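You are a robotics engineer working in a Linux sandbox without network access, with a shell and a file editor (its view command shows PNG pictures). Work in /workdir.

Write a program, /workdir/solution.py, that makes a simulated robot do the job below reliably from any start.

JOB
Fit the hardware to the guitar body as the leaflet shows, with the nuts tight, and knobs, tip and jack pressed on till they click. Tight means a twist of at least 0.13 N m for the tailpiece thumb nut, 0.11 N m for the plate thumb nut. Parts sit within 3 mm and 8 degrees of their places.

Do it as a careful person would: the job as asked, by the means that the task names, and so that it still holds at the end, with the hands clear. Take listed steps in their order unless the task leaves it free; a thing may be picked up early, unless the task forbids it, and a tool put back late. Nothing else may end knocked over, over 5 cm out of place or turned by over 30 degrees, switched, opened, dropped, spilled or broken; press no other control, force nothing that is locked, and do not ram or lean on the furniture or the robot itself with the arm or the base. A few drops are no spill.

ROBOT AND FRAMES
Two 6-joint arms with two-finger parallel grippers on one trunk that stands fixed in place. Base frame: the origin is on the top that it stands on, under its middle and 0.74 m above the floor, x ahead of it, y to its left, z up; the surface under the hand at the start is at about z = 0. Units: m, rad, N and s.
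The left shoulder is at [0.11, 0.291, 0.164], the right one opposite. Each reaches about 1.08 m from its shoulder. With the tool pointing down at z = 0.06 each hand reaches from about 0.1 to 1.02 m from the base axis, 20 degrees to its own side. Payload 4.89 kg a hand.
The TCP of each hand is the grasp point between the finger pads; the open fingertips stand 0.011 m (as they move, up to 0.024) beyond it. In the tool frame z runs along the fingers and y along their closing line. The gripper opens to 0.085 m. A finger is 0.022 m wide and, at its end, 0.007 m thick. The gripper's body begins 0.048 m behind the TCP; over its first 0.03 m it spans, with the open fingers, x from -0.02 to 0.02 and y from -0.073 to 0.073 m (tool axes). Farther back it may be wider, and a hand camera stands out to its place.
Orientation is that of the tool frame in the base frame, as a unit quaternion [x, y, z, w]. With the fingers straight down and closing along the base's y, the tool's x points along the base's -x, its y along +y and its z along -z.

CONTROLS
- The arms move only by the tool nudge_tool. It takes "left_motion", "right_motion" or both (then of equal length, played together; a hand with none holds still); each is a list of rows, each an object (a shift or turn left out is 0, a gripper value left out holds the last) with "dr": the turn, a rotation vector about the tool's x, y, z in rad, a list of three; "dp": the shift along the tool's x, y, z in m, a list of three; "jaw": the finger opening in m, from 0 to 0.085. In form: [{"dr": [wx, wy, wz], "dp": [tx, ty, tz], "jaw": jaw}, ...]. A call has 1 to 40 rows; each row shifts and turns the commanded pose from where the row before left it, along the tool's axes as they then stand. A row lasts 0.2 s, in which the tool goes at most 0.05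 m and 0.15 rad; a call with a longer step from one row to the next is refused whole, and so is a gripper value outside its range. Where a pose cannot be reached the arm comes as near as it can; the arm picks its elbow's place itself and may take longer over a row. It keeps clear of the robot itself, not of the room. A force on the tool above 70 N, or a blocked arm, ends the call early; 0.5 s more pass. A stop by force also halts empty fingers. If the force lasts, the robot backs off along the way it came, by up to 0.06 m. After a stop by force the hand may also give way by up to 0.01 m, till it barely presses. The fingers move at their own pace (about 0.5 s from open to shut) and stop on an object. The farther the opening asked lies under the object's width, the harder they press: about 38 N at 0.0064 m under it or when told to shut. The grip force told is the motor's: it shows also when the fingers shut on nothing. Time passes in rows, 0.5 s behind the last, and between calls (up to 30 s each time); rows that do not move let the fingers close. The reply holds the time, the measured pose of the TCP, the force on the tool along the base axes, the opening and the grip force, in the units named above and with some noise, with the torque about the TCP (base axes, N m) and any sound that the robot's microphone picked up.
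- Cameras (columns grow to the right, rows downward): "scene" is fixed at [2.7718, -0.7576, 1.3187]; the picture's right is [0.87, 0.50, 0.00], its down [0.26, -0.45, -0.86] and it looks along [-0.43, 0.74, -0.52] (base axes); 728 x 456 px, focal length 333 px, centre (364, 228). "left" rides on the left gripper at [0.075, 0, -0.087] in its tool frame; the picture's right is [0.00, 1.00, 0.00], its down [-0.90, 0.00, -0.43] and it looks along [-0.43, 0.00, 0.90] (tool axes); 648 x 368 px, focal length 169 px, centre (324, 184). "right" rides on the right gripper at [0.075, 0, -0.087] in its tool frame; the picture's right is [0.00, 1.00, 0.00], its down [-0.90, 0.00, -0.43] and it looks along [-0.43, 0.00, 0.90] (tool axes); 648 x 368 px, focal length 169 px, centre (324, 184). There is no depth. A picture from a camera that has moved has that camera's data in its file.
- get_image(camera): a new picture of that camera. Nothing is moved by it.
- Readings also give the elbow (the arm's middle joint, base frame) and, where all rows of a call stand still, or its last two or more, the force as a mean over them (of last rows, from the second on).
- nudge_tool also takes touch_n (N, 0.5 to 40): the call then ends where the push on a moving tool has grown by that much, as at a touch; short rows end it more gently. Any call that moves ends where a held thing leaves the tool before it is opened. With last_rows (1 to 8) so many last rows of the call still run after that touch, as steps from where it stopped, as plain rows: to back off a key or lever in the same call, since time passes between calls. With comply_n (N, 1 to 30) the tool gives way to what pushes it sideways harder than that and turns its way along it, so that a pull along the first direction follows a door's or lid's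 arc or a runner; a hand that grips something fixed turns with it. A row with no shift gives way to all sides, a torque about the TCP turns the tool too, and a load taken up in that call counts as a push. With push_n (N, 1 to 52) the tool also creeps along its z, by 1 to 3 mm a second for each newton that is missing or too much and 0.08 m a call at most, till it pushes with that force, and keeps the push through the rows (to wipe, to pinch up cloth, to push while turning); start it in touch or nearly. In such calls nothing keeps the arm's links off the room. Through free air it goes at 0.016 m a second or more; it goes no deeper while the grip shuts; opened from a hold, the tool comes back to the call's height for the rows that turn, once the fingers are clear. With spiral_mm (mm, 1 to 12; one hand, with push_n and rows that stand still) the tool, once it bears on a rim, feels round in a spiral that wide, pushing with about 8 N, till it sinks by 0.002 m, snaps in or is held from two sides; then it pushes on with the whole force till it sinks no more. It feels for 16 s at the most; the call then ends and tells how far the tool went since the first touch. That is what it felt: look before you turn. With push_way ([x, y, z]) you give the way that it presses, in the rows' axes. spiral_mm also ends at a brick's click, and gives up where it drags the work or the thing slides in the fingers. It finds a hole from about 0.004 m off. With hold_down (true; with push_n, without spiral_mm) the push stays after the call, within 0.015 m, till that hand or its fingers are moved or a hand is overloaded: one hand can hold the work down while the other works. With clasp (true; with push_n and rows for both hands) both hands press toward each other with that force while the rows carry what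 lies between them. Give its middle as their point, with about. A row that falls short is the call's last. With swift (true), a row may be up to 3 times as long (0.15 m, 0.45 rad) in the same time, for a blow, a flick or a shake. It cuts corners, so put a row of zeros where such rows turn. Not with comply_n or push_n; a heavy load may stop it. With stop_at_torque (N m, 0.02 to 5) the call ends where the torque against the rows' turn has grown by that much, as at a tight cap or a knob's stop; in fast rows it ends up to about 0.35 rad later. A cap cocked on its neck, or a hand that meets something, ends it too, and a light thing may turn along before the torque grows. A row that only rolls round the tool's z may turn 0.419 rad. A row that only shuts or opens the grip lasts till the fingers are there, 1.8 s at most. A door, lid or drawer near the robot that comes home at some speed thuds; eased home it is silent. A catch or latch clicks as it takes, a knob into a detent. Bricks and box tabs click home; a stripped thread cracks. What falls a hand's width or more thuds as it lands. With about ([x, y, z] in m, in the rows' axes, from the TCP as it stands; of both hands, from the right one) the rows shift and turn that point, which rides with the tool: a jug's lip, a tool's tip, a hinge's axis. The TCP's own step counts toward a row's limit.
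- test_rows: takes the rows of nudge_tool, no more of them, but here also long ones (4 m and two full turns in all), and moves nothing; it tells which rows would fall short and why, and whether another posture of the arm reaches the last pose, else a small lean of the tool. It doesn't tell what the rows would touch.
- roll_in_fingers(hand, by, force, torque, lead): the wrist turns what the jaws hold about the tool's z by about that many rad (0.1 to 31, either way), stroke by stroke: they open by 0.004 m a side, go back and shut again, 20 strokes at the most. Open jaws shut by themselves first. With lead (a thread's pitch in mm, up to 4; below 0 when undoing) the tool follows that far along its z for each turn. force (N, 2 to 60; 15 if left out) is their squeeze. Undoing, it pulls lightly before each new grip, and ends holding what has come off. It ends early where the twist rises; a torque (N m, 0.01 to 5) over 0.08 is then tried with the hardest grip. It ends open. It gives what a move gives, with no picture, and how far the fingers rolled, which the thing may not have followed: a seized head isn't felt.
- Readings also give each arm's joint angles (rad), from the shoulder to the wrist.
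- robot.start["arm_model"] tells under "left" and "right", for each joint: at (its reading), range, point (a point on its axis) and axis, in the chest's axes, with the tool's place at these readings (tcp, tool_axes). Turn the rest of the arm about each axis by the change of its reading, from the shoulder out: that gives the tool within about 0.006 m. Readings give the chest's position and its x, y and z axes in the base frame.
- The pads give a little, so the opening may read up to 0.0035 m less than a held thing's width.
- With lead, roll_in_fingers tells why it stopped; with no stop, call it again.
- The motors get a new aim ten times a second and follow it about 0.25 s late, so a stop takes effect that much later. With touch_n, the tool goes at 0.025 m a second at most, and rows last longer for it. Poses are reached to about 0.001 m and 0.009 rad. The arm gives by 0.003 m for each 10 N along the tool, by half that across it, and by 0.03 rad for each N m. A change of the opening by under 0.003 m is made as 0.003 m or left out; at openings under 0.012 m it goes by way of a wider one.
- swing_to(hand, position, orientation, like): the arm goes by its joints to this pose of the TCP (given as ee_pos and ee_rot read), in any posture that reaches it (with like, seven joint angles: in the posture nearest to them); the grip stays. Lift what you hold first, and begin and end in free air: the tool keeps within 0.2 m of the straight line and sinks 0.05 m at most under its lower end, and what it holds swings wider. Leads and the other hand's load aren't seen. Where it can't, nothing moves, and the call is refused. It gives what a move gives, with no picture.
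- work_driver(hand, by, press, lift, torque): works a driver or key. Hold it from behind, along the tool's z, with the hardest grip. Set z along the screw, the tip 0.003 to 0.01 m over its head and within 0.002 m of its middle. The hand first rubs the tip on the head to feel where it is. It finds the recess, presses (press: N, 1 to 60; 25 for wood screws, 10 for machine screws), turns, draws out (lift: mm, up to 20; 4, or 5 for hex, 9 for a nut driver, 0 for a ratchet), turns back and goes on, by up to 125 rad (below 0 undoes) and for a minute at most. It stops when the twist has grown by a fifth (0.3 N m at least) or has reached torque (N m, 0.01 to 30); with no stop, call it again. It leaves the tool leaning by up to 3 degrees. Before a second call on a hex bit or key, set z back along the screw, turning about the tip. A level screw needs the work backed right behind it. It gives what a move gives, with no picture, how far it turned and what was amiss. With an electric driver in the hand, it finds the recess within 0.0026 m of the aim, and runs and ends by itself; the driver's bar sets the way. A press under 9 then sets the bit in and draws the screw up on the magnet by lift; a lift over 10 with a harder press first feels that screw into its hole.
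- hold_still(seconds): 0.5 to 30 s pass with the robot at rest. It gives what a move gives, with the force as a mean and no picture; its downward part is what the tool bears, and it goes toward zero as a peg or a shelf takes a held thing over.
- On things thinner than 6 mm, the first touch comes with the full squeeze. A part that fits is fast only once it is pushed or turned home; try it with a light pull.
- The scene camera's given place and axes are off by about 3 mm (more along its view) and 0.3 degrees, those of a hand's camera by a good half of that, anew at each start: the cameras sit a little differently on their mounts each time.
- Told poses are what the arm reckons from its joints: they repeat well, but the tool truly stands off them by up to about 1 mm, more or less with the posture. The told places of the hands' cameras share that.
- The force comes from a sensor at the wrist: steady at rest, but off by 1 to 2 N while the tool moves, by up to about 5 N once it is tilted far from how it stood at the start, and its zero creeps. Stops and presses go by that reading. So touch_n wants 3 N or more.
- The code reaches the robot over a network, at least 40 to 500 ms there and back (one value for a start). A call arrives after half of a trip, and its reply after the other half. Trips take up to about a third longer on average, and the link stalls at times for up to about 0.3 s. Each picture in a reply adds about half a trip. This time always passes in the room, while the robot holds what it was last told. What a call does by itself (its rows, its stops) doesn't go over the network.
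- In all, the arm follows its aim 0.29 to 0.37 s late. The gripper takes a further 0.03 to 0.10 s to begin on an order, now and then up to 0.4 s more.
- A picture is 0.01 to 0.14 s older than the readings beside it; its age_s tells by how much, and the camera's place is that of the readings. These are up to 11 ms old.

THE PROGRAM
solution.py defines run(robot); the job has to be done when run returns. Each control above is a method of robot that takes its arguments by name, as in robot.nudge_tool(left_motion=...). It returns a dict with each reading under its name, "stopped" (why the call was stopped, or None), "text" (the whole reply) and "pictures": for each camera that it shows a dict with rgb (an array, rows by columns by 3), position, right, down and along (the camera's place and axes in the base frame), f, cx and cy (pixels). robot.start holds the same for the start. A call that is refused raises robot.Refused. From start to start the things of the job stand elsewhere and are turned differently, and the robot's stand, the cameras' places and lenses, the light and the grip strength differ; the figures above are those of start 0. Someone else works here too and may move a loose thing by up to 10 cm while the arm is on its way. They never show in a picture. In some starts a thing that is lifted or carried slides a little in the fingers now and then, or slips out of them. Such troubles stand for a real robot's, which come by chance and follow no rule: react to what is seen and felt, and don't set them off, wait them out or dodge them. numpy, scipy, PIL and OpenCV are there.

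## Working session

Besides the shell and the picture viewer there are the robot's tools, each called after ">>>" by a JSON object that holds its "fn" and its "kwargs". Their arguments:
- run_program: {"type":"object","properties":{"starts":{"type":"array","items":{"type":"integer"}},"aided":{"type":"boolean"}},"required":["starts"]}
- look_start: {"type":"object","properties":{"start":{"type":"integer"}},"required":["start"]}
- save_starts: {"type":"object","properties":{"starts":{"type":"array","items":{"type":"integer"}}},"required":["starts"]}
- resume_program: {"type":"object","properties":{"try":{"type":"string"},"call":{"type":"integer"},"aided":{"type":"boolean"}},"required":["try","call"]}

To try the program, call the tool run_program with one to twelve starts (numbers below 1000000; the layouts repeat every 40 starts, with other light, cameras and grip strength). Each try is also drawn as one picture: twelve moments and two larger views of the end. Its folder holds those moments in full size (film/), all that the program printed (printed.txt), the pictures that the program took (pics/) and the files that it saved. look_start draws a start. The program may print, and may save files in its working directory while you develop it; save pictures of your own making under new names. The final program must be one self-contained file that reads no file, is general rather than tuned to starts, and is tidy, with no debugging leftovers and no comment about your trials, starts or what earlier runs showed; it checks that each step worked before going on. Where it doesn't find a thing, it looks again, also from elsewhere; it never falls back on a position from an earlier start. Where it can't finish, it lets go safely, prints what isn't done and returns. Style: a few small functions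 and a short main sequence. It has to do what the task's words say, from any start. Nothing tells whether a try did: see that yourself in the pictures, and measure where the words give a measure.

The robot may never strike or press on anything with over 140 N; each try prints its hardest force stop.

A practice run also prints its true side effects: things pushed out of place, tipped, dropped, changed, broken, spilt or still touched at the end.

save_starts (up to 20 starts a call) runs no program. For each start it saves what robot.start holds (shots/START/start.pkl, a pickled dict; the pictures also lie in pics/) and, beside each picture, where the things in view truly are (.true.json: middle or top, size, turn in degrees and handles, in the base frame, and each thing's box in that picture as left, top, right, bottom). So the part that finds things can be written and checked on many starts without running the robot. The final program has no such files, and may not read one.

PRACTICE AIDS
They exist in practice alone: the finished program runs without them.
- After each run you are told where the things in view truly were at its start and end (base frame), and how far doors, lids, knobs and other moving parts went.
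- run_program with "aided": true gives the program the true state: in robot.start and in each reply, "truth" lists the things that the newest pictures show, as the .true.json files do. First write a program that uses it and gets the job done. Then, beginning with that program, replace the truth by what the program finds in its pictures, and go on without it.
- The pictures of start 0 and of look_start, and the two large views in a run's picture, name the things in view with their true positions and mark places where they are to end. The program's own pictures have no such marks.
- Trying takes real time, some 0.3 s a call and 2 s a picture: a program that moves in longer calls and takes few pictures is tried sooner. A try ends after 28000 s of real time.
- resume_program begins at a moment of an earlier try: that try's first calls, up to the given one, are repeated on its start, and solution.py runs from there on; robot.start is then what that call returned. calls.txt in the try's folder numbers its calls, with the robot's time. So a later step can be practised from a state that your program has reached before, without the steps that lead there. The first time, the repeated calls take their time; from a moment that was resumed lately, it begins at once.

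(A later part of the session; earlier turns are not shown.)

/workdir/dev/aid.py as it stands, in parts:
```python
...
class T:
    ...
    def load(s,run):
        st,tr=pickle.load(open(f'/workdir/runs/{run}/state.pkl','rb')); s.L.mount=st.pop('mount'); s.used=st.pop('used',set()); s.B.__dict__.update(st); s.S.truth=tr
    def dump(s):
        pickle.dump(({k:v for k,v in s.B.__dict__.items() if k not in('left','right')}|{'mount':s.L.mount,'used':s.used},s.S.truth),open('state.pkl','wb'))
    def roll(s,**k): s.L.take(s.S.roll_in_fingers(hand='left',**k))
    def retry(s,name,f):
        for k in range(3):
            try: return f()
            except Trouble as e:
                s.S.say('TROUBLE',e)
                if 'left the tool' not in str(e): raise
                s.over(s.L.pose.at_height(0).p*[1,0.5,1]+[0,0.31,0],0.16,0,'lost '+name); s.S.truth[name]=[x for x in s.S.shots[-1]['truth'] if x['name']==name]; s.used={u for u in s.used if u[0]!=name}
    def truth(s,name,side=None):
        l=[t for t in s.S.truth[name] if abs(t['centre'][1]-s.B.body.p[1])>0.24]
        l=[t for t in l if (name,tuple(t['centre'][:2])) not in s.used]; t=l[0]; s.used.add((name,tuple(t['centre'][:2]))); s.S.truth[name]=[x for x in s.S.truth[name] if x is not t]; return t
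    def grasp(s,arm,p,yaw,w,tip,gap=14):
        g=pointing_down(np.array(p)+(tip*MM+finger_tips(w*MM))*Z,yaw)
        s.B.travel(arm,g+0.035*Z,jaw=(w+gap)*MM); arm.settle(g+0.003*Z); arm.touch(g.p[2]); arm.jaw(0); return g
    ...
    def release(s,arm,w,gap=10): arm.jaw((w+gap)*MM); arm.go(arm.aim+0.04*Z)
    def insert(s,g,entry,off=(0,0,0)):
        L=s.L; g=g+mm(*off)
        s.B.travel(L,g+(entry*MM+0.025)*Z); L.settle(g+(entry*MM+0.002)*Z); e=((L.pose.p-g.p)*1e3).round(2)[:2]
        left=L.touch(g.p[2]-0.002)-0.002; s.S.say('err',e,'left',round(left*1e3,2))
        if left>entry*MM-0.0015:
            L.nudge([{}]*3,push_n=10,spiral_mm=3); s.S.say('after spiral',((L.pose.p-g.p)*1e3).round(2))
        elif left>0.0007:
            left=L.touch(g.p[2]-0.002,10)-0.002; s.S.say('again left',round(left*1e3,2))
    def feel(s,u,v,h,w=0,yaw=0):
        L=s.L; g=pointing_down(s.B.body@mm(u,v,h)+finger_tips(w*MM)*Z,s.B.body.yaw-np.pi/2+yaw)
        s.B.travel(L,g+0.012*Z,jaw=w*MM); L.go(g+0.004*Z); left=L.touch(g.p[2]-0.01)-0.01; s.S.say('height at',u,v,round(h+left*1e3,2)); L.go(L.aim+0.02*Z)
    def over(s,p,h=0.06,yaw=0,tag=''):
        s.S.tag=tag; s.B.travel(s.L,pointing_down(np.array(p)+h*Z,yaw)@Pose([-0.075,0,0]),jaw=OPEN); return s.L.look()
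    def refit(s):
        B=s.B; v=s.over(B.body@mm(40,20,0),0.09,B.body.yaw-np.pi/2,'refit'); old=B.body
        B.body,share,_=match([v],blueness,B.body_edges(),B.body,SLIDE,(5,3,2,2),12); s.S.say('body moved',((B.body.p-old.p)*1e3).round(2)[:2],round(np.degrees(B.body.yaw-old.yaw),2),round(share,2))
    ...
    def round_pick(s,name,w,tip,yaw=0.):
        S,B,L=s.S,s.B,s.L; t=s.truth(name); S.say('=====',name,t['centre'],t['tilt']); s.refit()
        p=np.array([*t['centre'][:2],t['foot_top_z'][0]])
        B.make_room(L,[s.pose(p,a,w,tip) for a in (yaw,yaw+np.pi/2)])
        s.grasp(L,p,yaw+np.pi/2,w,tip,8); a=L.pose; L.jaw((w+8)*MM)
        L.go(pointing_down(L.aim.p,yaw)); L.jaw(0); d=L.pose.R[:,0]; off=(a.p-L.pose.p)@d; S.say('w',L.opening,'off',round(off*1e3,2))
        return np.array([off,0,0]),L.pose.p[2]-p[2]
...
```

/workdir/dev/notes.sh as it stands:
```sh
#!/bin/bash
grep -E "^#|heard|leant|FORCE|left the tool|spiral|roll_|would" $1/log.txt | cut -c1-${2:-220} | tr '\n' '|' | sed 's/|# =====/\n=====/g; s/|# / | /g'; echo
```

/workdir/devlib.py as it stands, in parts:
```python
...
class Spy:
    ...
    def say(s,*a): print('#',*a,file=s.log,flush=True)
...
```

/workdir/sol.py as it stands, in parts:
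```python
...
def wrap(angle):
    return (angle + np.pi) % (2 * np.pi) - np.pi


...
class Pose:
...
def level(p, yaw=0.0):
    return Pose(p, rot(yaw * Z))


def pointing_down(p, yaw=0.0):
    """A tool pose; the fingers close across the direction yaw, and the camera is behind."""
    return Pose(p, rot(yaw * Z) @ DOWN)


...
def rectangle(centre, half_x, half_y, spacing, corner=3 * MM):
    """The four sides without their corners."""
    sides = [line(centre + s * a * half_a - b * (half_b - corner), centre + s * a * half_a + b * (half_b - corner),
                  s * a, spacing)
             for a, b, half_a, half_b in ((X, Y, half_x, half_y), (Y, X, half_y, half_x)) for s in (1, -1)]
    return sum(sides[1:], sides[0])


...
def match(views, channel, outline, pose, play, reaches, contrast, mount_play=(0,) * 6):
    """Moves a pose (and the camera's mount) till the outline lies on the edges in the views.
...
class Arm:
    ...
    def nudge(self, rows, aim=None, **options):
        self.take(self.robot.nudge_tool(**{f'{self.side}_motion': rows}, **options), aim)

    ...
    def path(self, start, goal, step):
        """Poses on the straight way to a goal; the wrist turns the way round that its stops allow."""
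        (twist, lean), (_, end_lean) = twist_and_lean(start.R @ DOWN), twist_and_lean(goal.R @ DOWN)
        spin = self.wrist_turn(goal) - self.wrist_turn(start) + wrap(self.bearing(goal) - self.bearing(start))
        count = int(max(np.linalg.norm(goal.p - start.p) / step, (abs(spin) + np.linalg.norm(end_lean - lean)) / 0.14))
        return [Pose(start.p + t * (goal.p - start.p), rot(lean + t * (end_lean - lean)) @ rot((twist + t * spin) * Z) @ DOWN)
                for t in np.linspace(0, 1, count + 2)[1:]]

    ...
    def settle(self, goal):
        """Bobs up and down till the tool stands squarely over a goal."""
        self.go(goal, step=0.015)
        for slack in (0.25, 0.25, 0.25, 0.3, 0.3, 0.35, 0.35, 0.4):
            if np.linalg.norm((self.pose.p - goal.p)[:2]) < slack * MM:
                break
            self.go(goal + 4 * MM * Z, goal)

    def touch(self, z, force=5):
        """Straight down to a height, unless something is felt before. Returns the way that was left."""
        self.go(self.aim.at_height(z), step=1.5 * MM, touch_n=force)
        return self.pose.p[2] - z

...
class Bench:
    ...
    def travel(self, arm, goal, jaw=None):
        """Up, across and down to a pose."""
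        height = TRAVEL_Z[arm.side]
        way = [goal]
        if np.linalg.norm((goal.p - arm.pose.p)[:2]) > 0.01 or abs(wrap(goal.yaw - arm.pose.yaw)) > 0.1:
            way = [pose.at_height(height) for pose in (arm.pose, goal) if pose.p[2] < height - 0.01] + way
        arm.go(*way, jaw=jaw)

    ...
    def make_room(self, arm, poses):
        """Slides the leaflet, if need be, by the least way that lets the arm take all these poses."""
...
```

View /workdir/dev/v.png

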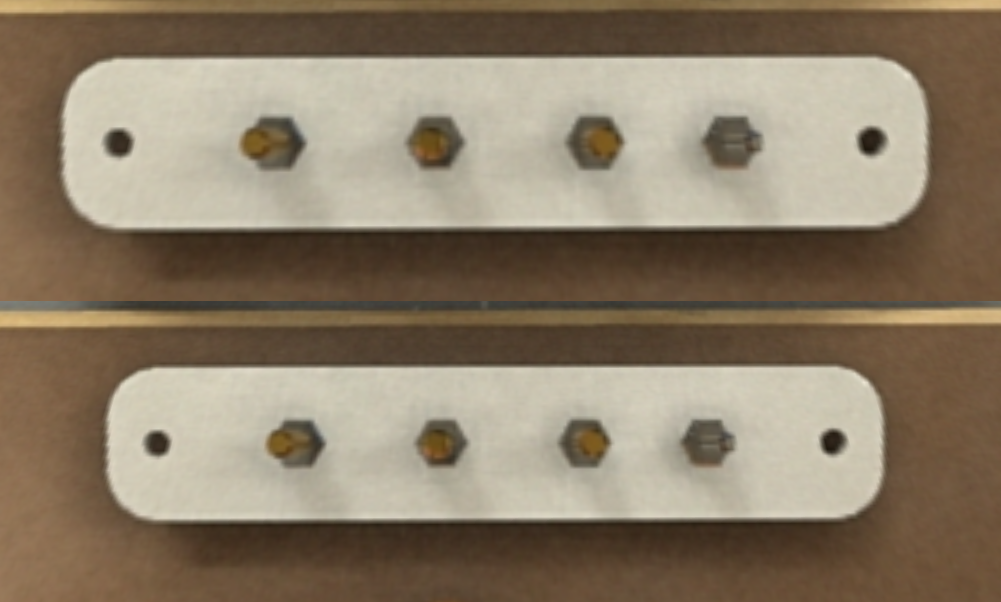

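```bash
cd /workdir
cat > solution.py <<'E'
import sys; sys.path.insert(0,'/workdir/dev')
from aid import *
@guard
def run(t,S,B,L,R):
    t.load('025_start0'); t.refit()
    def plate():
        c=level([0.57,0.558,0.009],0); v=t.over(c.p,0.07,np.pi/2,'plate')
        pose,share,_=match([v],lambda v:v.rgb,rectangle(13.7*MM*Z,87*MM,17*MM,3*MM,11*MM),c,SLIDE,(6,4,2,2),10); S.say('plate',pose.p,pose.yaw,share)
        B.make_room(L,[pointing_down(pose.p+0.03*Z,0)])
        t.grasp(L,pose.p,pose.yaw,34,8); off=pose.inv()@L.pose.p; S.say('grip offset',(off*1e3).round(2),'w',L.opening)
        target=B.body@level(mm(76,97,-11+3),np.pi)
        t.insert(pointing_down(target@[off[0],0,off[2]],target.yaw),8.5); t.release(L,34); B.fitted.append('control plate')
    t.retry('control plate',plate); t.feel(72,97,3,0,0); t.feel(88,97,19,0); t.feel(28,97,19,0); t.feel(0,97,11,0)
    def nut(u):
        o,dz=t.round_pick('plate thumb nut',15.5,3.5)
        g=pointing_down(B.body@mm(u,97,3)+dz*Z,B.body.yaw-np.pi/2)@Pose(-o)
        B.travel(L,g+0.035*Z); L.settle(g+0.011*Z); left=L.touch(g.p[2]); S.say('nut over seat',left*1e3,(L.pose.p-g.p)*1e3)
        for i in range(4):
            t.roll(by=31,torque=0.2,lead=1.0 if u else 0.8); S.say('over seat',((L.pose.p-g.p)*1e3).round(2))
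            if L.stopped: break
        L.jaw(0); S.say('w',L.opening,L.torque); y0=L.pose.yaw
        L.nudge([{'dr':[0,0,0.05]}]*6,stop_at_torque=0.15); S.say('check',L.stopped,L.torque,np.degrees(wrap(L.pose.yaw-y0)))
        L.jaw(0.026); L.nudge([{'dp':[0,0,-0.04]}]); t.feel(u,97,13,7)
    for u in (0,152): t.retry('plate thumb nut',lambda: nut(u))
    def knob(name,u,w):
        o,dz=t.round_pick(name,w,8)
        g=pointing_down(B.body@mm(u,97,6)+dz*Z,B.body.yaw)@Pose(-o)
        B.travel(L,g+0.035*Z); L.settle(g+0.016*Z); left=L.touch(g.p[2]-0.003); S.say('over 6',(L.pose.p-g.p)*1e3)
        if L.pose.p[2]-g.p[2]>0.012: L.nudge([{}]*3,push_n=10,spiral_mm=3); S.say('after spiral',((L.pose.p-g.p)*1e3).round(2))
        t.release(L,w); 
        g=pointing_down(B.body@mm(u,97,23)+0.024*Z,B.body.yaw); L.go(g+0.018*Z,jaw=0); L.touch(g.p[2]-0.01); S.say('top',23+(L.pose.p-g.p)[2]*1e3)
        for f in (12,22,32,45):
            L.nudge([{}]*8,push_n=f); S.say('push',f,((L.pose.p-g.p)*1e3).round(2),L.force)
            if 'heard' in L.text: break
        L.nudge([{'dp':[0,0,-0.05]}]); t.feel(u,97,23,0,np.pi/2)
    for n,u,w in (('guitar knob',120,20),('guitar knob',88,20),('guitar knob',56,20),('switch tip',28,12)):
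        if n=='switch tip': S.truth[n]=[dict(centre=[0.491,0.68,0.018],foot_top_z=[0.009],tilt=0)]
        t.retry(n,lambda: knob(n,u,w))
    t.refit(); t.over(B.body@mm(76,97,0),0.07,0,'done'); t.dump()
E
```

```text
(no output)
```

>>> {"fn": "resume_program", "kwargs": {"try": "runs/025_start0", "call": 416, "aided": true}}

```text
start 0: the program ran to its end; ended at 1742 s after 233 calls; force stops 0; side effects: none; picture: runs/026_start0/film.png
truly, at the start (base frame, m): bare guitar body middle [0.562, 0.27, 0.034], turned 90.0 degrees; cream pickup middle [0.733, -0.029, 0.023], turned 180.0 degrees; pickup ring middle [0.535, -0.037, 0.013], turned 179.0 degrees; black pickup middle [0.623, -0.038, 0.023], turned 179.0 degrees; pickup ring middle [0.449, -0.035, 0.013], turned 179.0 degrees; guitar bridge middle [0.718, -0.131, 0.016], turned -102.0 degrees; tailpiece middle [0.529, -0.118, 0.016], turned -84.0 degrees; control plate middle [0.57, 0.558, 0.024], turned -180.0 degrees; tailpiece thumb nut middle [0.704, 0.591, 0.015], turned 14.0 degrees; tailpiece thumb nut middle [0.725, 0.633, 0.015], turned 3.0 degrees; barrel jack middle [0.444, 0.713, 0.02], turned 175.0 degrees; plate thumb nut middle [0.597, 0.622, 0.014], turned 90.0 degrees; plate thumb nut middle [0.563, 0.696, 0.014], turned -145.0 degrees; guitar knob middle [0.558, 0.607, 0.018], turned 62.0 degrees; guitar knob middle [0.641, 0.64, 0.018], turned 74.0 degrees; guitar knob middle [0.496, 0.634, 0.018], turned -9.0 degrees
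truly, at the end (base frame, m): bare guitar body middle [0.56, 0.27, 0.034], turned 91.0 degrees; cream pickup middle [0.56, 0.209, 0.042], turned 90.0 degrees; pickup ring middle [0.559, 0.294, 0.048], turned 91.0 degrees; black pickup middle [0.559, 0.295, 0.042], turned 91.0 degrees; pickup ring middle [0.56, 0.209, 0.048], turned 90.0 degrees; guitar bridge middle [0.559, 0.341, 0.056], turned -90.0 degrees; tailpiece middle [0.559, 0.391, 0.053], turned -89.0 degrees; control plate middle [0.461, 0.37, 0.048], turned 91.0 degrees; bridge collar middle [0.521, 0.341, 0.048], turned 7.0 degrees; bridge collar middle [0.723, 0.697, 0.013], turned -172.0 degrees; tailpiece thumb nut middle [0.518, 0.391, 0.065], turned 17.0 degrees; tailpiece thumb nut middle [0.6, 0.392, 0.065], turned 1.0 degrees; barrel jack middle [0.633, 0.447, 0.042], turned 158.0 degrees; plate thumb nut middle [0.463, 0.294, 0.051], turned 71.0 degrees; plate thumb nut middle [0.461, 0.446, 0.051], turned -159.0 degrees; guitar knob middle [0.461, 0.382, 0.058], turned 153.0 degrees
```

```bash
cd /workdir; dev/notes.sh runs/026_start0 260
```

```text
# body moved [-0.02 -0.05] -0.03 0.82 | plate [0.569  0.5566 0.009 ] -0.0022369897698197657 1.0 | grip offset [ 0.12  0.1  30.8 ] w 0.034 | err [-0.18  0.02] left 8.3|12 t1076 nudge l [461.1 371.7  67. ] -89.6 f [0.1 1.4 0.5] w34.0 g38 {'push_n': 10, 'spiral_mm': 3} stopped in row 3 (left hand): it sank and bears again, or is held from two sides; the commanded pose is now the measured one ['the left tool went since the firs | after spiral [0.52 2.32 0.7 ] | height at 72 97 2.7 | height at 88 97 17.6 | height at 28 97 18.6 | height at 0 97 11.0
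===== plate thumb nut [0.597, 0.622, 0.014] 0 | body moved [0.62 0.03] -0.25 0.88 | w 0.016 off 0.3 | nut over seat 4.800000000000012 [0.1423 0.2467 4.8   ]|52 t1198 roll_ l [462.2 294.   75.1] -150.3 [-0.9  0.3] f [0.6 1.7 0.2] tq [-0.22  0.1  -0.01] w24.8 g0 {'by': 31, 'torque': 0.2, 'lead': 0.8}  ['fingers rolled: 18.326', 'strokes: 7'] | over seat [0.04 0.05 1.2 ]|53 t1266 roll_ l [462.6 293.9  71.9] -150.5 [-0.5  1. ] f [-0.2  1.8 -0.2] tq [-0.25 -0.03 -0.02] w24.8 g0 {'by': 31, 'torque': 0.2, 'lead': 0.8}  ['fingers rolled: 18.85', 'strokes: 7'] | over seat [ 0.44 -0.05 -2.  ]|54 t1300 roll_ l [462.3 294.1  70.9] -0.8 [-0.7  1.3] f [ 0.   2.  -0.2] tq [-0.28  0.    0.  ] w23.9 g0 {'by': 31, 'torque': 0.2, 'lead': 0.8} the twist at the wrist rose to the torque asked for ['fingers rolled: 3.159', 'strokes: 4', 'stopped: the twist at t | over seat [ 0.14  0.15 -3.  ] | w 0.0153 [-0.34  0.04  0.08] | check stopped in row 2 (left hand): the torque grew by the amount asked; the commanded pose is now the measured one [-0.23  0.    0.03] -0.4566467442187449 | height at 0 97 12.93
===== plate thumb nut [0.563, 0.696, 0.014] 0 | body moved [-0.09 -0.4 ] 0.04 0.86 | w 0.0155 off 0.1 | nut over seat 4.49999999999999 [-0.1884  0.3256  4.5   ]|84 t1406 roll_ l [461.1 446.2  75.2] -130.1 f [ 0.1  2.1 -0.2] tq [-0.29  0.03 -0.01] w23.9 g0 {'by': 31, 'torque': 0.2, 'lead': 1.0}  ['fingers rolled: 17.977', 'strokes: 7'] | over seat [0.01 0.73 0.9 ]|85 t1475 roll_ l [460.4 445.8  70.9] -129.8 [-0.6 -0.4] f [ 0.1  1.3 -0.4] tq [-0.17  0.02 -0.01] w23.9 g0 {'by': 31, 'torque': 0.2, 'lead': 1.0}  ['fingers rolled: 18.85', 'strokes: 7'] | over seat [-0.69  0.33 -3.4 ]|86 t1496 roll_ l [460.6 445.6  70.8] 44.7 [-0.7  0.5] f [ 0.1  1.5 -0.5] tq [-0.21  0.02 -0.01] w22.8 g0 {'by': 31, 'torque':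 0.2, 'lead': 1.0} the twist at the wrist rose to the torque asked for ['fingers rolled: 1.03', 'strokes: 2', 'stopped: the twist at th | over seat [-0.49  0.13 -3.5 ] | w 0.0148 [-0.22 -0.04 -0.03] | check stopped in row 3 (left hand): the torque grew by the amount asked; the commanded pose is now the measured one [-0.16 -0.04 -0.14] -1.3407621407064194 | height at 152 97 12.83
===== guitar knob [0.496, 0.634, 0.018] 0 | body moved [ 0.1 -0.2] 0.04 0.86 | w 0.0196 off 0.2 | over 6 [ 0.0356 -0.0042 10.7   ] | top 23.800000000000008 | push 12 [ 0.93 -0.4   0.5 ] [-2.8  0.5 11. ]|123 t1557 nudge l [462.1 412.7  89.8] 90.3 f [-5.6 -0.5 21.4] w0.0 g28 {'push_n': 22}  ['heard: snap'] | push 22 [ 0.93 -0.5  -0.7 ] [-5.6 -0.5 21.4] | height at 120 97 22.7
===== guitar knob [0.558, 0.607, 0.018] 0 | body moved [-0.35 -0.12] 0.05 0.86 | w 0.02 off 0.1 | over 6 [-0.1166  0.6092  3.2   ] | top 23.9|157 t1612 nudge l [461.6 380.8  90. ] 90.3 f [-3.2  1.2 14.2] tq [-0.28  0.15  0.  ] w0.0 g28 {'push_n': 12}  ['heard: snap'] | push 12 [ 0.68 -0.19 -0.5 ] [-3.2  1.2 14.2] | height at 88 97 22.6
===== guitar knob [0.641, 0.64, 0.018] 0 | body moved [-0.13 -0.01] 0.01 0.86 | w 0.0192 off 0.0 | over 6 [0.2102 0.3442 0.6   ] | top 23.900000000000027 | push 12 [ 0.61 -0.26  0.6 ] [-1.2  2.3 13. ] | push 22 [ 0.71 -0.16  0.2 ] [-3.8  1.9 23.7]|188 t1667 nudge l [461.6 349.1  89.9] 90.0 f [-5.8  1.5 32.1] w0.0 g28 {'push_n': 32}  ['heard: snap'] | push 32 [ 0.61  0.14 -0.6 ] [-5.8  1.5 32.1] | height at 56 97 22.6
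===== switch tip [0.491, 0.68, 0.018] 0 | body moved [0.39 0.13] -0.07 0.84 | w 0.012 off -0.1 | over 6 [ 0.1937  0.1966 12.5   ]|216 t1714 nudge l [461.8 322.1  88.8] 90.6 [0.5 0.3] f [0.6 1.3 1.1] w12.0 g37 {'push_n': 10, 'spiral_mm': 3} stopped in row 3 (left hand): it sank and bears again, or is held from two sides; the commanded pose is now the measured one ['the left tool went sinc | after spiral [0.19 1.   7.  ] | top 30.40000000000003 | push 12 [ 0.09 -0.1   7.1 ] [-0.8  2.2 10.7] | push 22 [0.49 0.1  5.7 ] [-5.4  1.2 21.3] | push 32 [ 0.49 -0.    5.1 ] [-7.8  0.7 31.7]|224 t1731 nudge l [461.6 321.3  91.3] 90.6 f [-12.4   0.9  45.6] tq [-0.18  0.48  0.01] w0.0 g27 {'push_n': 45}  ['heard: snap'] | push 45 [-0.01  0.1   0.8 ] [-12.4   0.9  45.6] | height at 28 97 24.6 | body moved [0.05 0.02] -0.03 0.86|
```

```bash
cd /workdir
python3 - <<'E'
import pickle,cv2,numpy as np
d=pickle.load(open('runs/026_start0/data.pkl','rb'))
s=d['shots']
cv2.imwrite('dev/v.png',cv2.resize(np.vstack([s[-1]['rgb'][:220],s[-2]['rgb'][:220]]),None,fx=2,fy=2,interpolation=cv2.INTER_CUBIC)[...,::-1]); print('ok')
E
head -12 dev/summ.txt; python3 - <<'E'
import re
cur=None
for l in open('/workdir/dev/summ.txt'):
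    if not l.startswith('  '): cur=l.split()[0:2]; continue
    m=re.match(r'\s+(.*?) \[(.*?)\] \[(.*?)\] (\S+) (\S+)',l)
    if m and float(m.group(5))>3: print(cur,m.group(1),m.group(2),m.group(4),m.group(5))
E
```

```text
ok
== start 0 [0.3882, 0.4041, 0.3549] [0.3862, 0.0404, 0.3339] [-0.0, -0.0002, 0.1639] [ 2.7718 -0.7576  1.3187] 168.7
    bare guitar body [0.562, 0.27, 0.034] [0.454, 0.332, 0.069] 90.0 0 
    barrel jack [0.444, 0.713, 0.02] [0.021, 0.021, 0.021] 175.0 0 
    black pickup [0.623, -0.038, 0.023] [0.035, 0.086, 0.028] 179.0 0 
    control plate [0.57, 0.558, 0.024] [0.174, 0.034, 0.03] -180.0 0 
    cream pickup [0.733, -0.029, 0.023] [0.035, 0.086, 0.028] 180.0 0 
    guitar bridge [0.718, -0.131, 0.016] [0.014, 0.092, 0.014] -102.0 0 
    guitar knob [0.496, 0.634, 0.018] [0.02, 0.02, 0.017] -9.0 0 
    guitar knob [0.558, 0.607, 0.018] [0.02, 0.02, 0.017] 62.0 0 
    guitar knob [0.641, 0.64, 0.018] [0.02, 0.02, 0.017] 74.0 0 
    pickup ring [0.449, -0.035, 0.013] [0.05, 0.101, 0.008] 179.0 0 
    pickup ring [0.535, -0.037, 0.013] [0.05, 0.101, 0.008] 179.0 0 
['==', 'start'] blue jack plug 0.29, 0.546, 0.016 1.0 90
['==', 'start'] cream pickup 0.72, -0.282, 0.021 166.0 10
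['==', 'start'] pink jack plug 0.25, 0.546, 0.016 178.0 90
['==', 'start'] cream pickup 0.74, -0.018, 0.022 158.0 17
['==', 'start'] guitar bridge 0.634, -0.179, 0.014 64.0 16
['==', 'start'] tailpiece 0.548, -0.221, 0.015 -45.0 12
['==', 'start'] guitar bridge 0.796, -0.216, 0.014 32.0 13
['==', 'start'] pickup ring 0.449, -0.094, 0.012 -12.0 13
['==', 'start'] barrel jack 0.612, 0.822, 0.009 -54.0 75
['==', 'start'] guitar bridge 0.743, -0.137, 0.007 -59.0 90
['==', 'start'] guitar bridge 0.753, -0.23, 0.014 115.0 16
['==', 'start'] pickup ring 0.449, -0.092, 0.012 168.0 13
['==', 'start'] barrel jack 0.557, 0.678, 0.009 168.0 75
['==', 'start'] cream pickup 0.445, -0.222, 0.02 -180.0 26
['==', 'start'] orange jack plug 0.364, 0.596, 0.016 0.0 90
['==', 'start'] pickup ring 0.436, -0.075, 0.01 75.0 7
['==', 'start'] barrel jack 0.435, 0.62, 0.009 -131.0 75
['==', 'start'] guitar bridge 0.743, -0.226, 0.015 -144.0 11
['==', 'start'] pickup ring 0.376, -0.086, 0.01 -121.0 6
['==', 'start'] blue jack plug 0.324, 0.596, 0.016 178.0 90
['==', 'start'] cream pickup 0.797, -0.074, 0.021 -155.0 14
['==', 'start'] guitar bridge 0.704, -0.23, 0.015 -33.0 11
['==', 'start'] barrel jack 0.468, 0.727, 0.009 149.0 75
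['==', 'start'] guitar bridge 0.716, -0.176, 0.015 -180.0 10
['==', 'start'] pickup ring 0.392, -0.02, 0.012 60.0 8
['==', 'start'] barrel jack 0.442, 0.641, 0.009 -95.0 75
['==', 'start'] cream pickup 0.748, -0.244, 0.021 -156.0 12
['==', 'start'] pickup ring 0.366, -0.139, 0.009 72.0 5
['==', 'start'] tailpiece 0.479, -0.28, 0.013 -59.0 12
['==', 'start'] barrel jack 0.47, 0.69, 0.009 8.0 75
['==', 'start'] cream pickup 0.739, -0.068, 0.022 36.0 13
['==', 'start'] guitar bridge 0.4, -0.125, 0.016 86.0 11
['==', 'start'] orange jack plug 0.314, 0.696, 0.016 0.0 90
['==', 'start'] orange jack plug 0.348, 0.696, 0.016 1.0 90
['==', 'start'] pickup ring 0.393, 0.006, 0.011 -101.0 8
['==', 'start'] switch tip 0.496, 0.706, 0.015 -108.0 90
['==', 'start'] pickup ring 0.379, -0.015, 0.01 79.0 6
['==', 'start'] cream pickup 0.749, -0.08, 0.021 -23.0 13
['==', 'start'] barrel jack 0.525, 0.677, 0.009 140.0 75
['==', 'start'] pickup ring 0.408, -0.088, 0.009 117.0 5
['==', 'start'] pink jack plug 0.25, 0.596, 0.016 178.0 90
['==', 'start'] barrel jack 0.785, 0.367, 0.01 -130.0 90
['==', 'start'] pickup ring 0.446, -0.126, 0.011 -169.0 12
['==', 'start'] blue jack plug 0.324, 0.596, 0.016 178.0 90
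['==', 'start'] pickup ring 0.425, -0.084, 0.009 156.0 7
['==', 'start'] tailpiece 0.758, -0.205, 0.009 94.0 90
['==', 'start'] pickup ring 0.378, -0.029, 0.01 -107.0 7
['==', 'start'] cream pickup 0.788, -0.081, 0.023 83.0 12
['==', 'start'] tailpiece 0.546, -0.172, 0.015 42.0 11
['==', 'start'] barrel jack 0.618, 0.737, 0.009 -1.0 75
['==', 'start'] tailpiece 0.403, -0.088, 0.015 -85.0 9
['==', 'start'] barrel jack 0.664, 0.792, 0.009 -173.0 75
['==', 'start'] barrel jack 0.413, 0.733, 0.009 -1.0 75
['==', 'start'] pickup ring 0.395, -0.028, 0.012 108.0 8
```

View /workdir/dev/v.png

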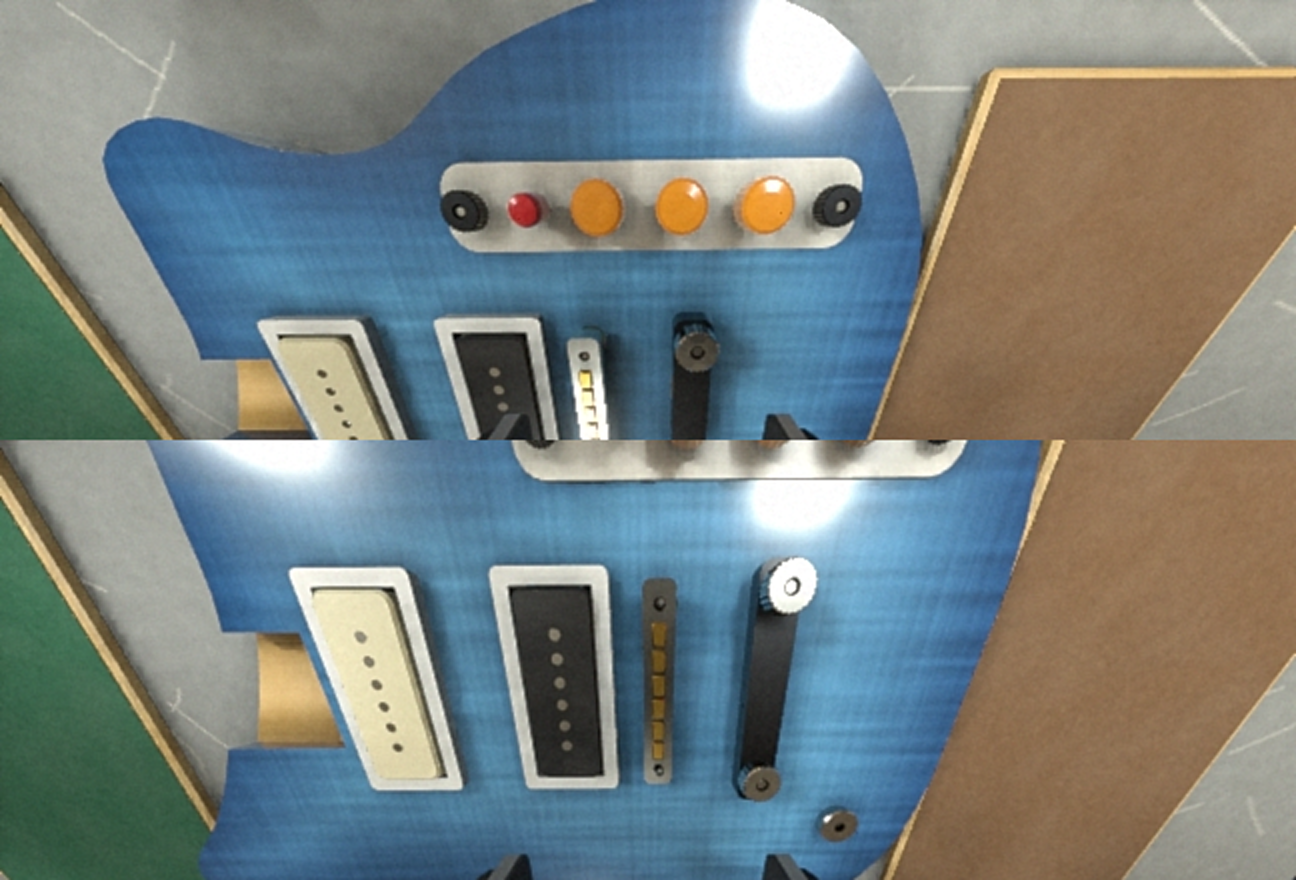

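```bash
cd /workdir
python3 - <<'E'
import sys; sys.path.insert(0,'/workdir')
from devlib import *
ims=[]
for f,tag,idx in (('015_start33','gsurvey',(1,4)),('015_start38','gsurvey',(1,4)),('015_start41','bsurvey',(4,10)),('015_start31','bsurvey',(4,13))):
    d=pickle.load(open(f'runs/{f}/data.pkl','rb')); sh=[s for s in d['shots'] if s['name']==tag]; print(f,len(sh),[np.round(s['p'],2).tolist() for s in sh][:15:2])
    ims.append(np.hstack([sh[i]['rgb'][:200] for i in idx]))
cv2.imwrite('dev/v.png',np.vstack(ims)[...,::-1]); print('ok')
E
```

```text
015_start33 6 [[0.47, -0.2, 0.2], [0.77, -0.2, 0.2], [0.63, -0.04, 0.2]]
015_start38 6 [[0.48, -0.2, 0.2], [0.77, -0.2, 0.2], [0.62, -0.04, 0.2]]
015_start41 15 [[0.48, 0.43, 0.14], [0.67, 0.43, 0.14], [0.85, 0.43, 0.14], [0.77, 0.55, 0.14], [0.58, 0.55, 0.14], [0.48, 0.67, 0.14], [0.68, 0.67, 0.14], [0.85, 0.67, 0.14]]
015_start31 15 [[0.47, 0.42, 0.14], [0.67, 0.42, 0.14], [0.85, 0.42, 0.14], [0.77, 0.54, 0.14], [0.57, 0.54, 0.14], [0.48, 0.66, 0.14], [0.68, 0.66, 0.14], [0.85, 0.66, 0.14]]
ok
```

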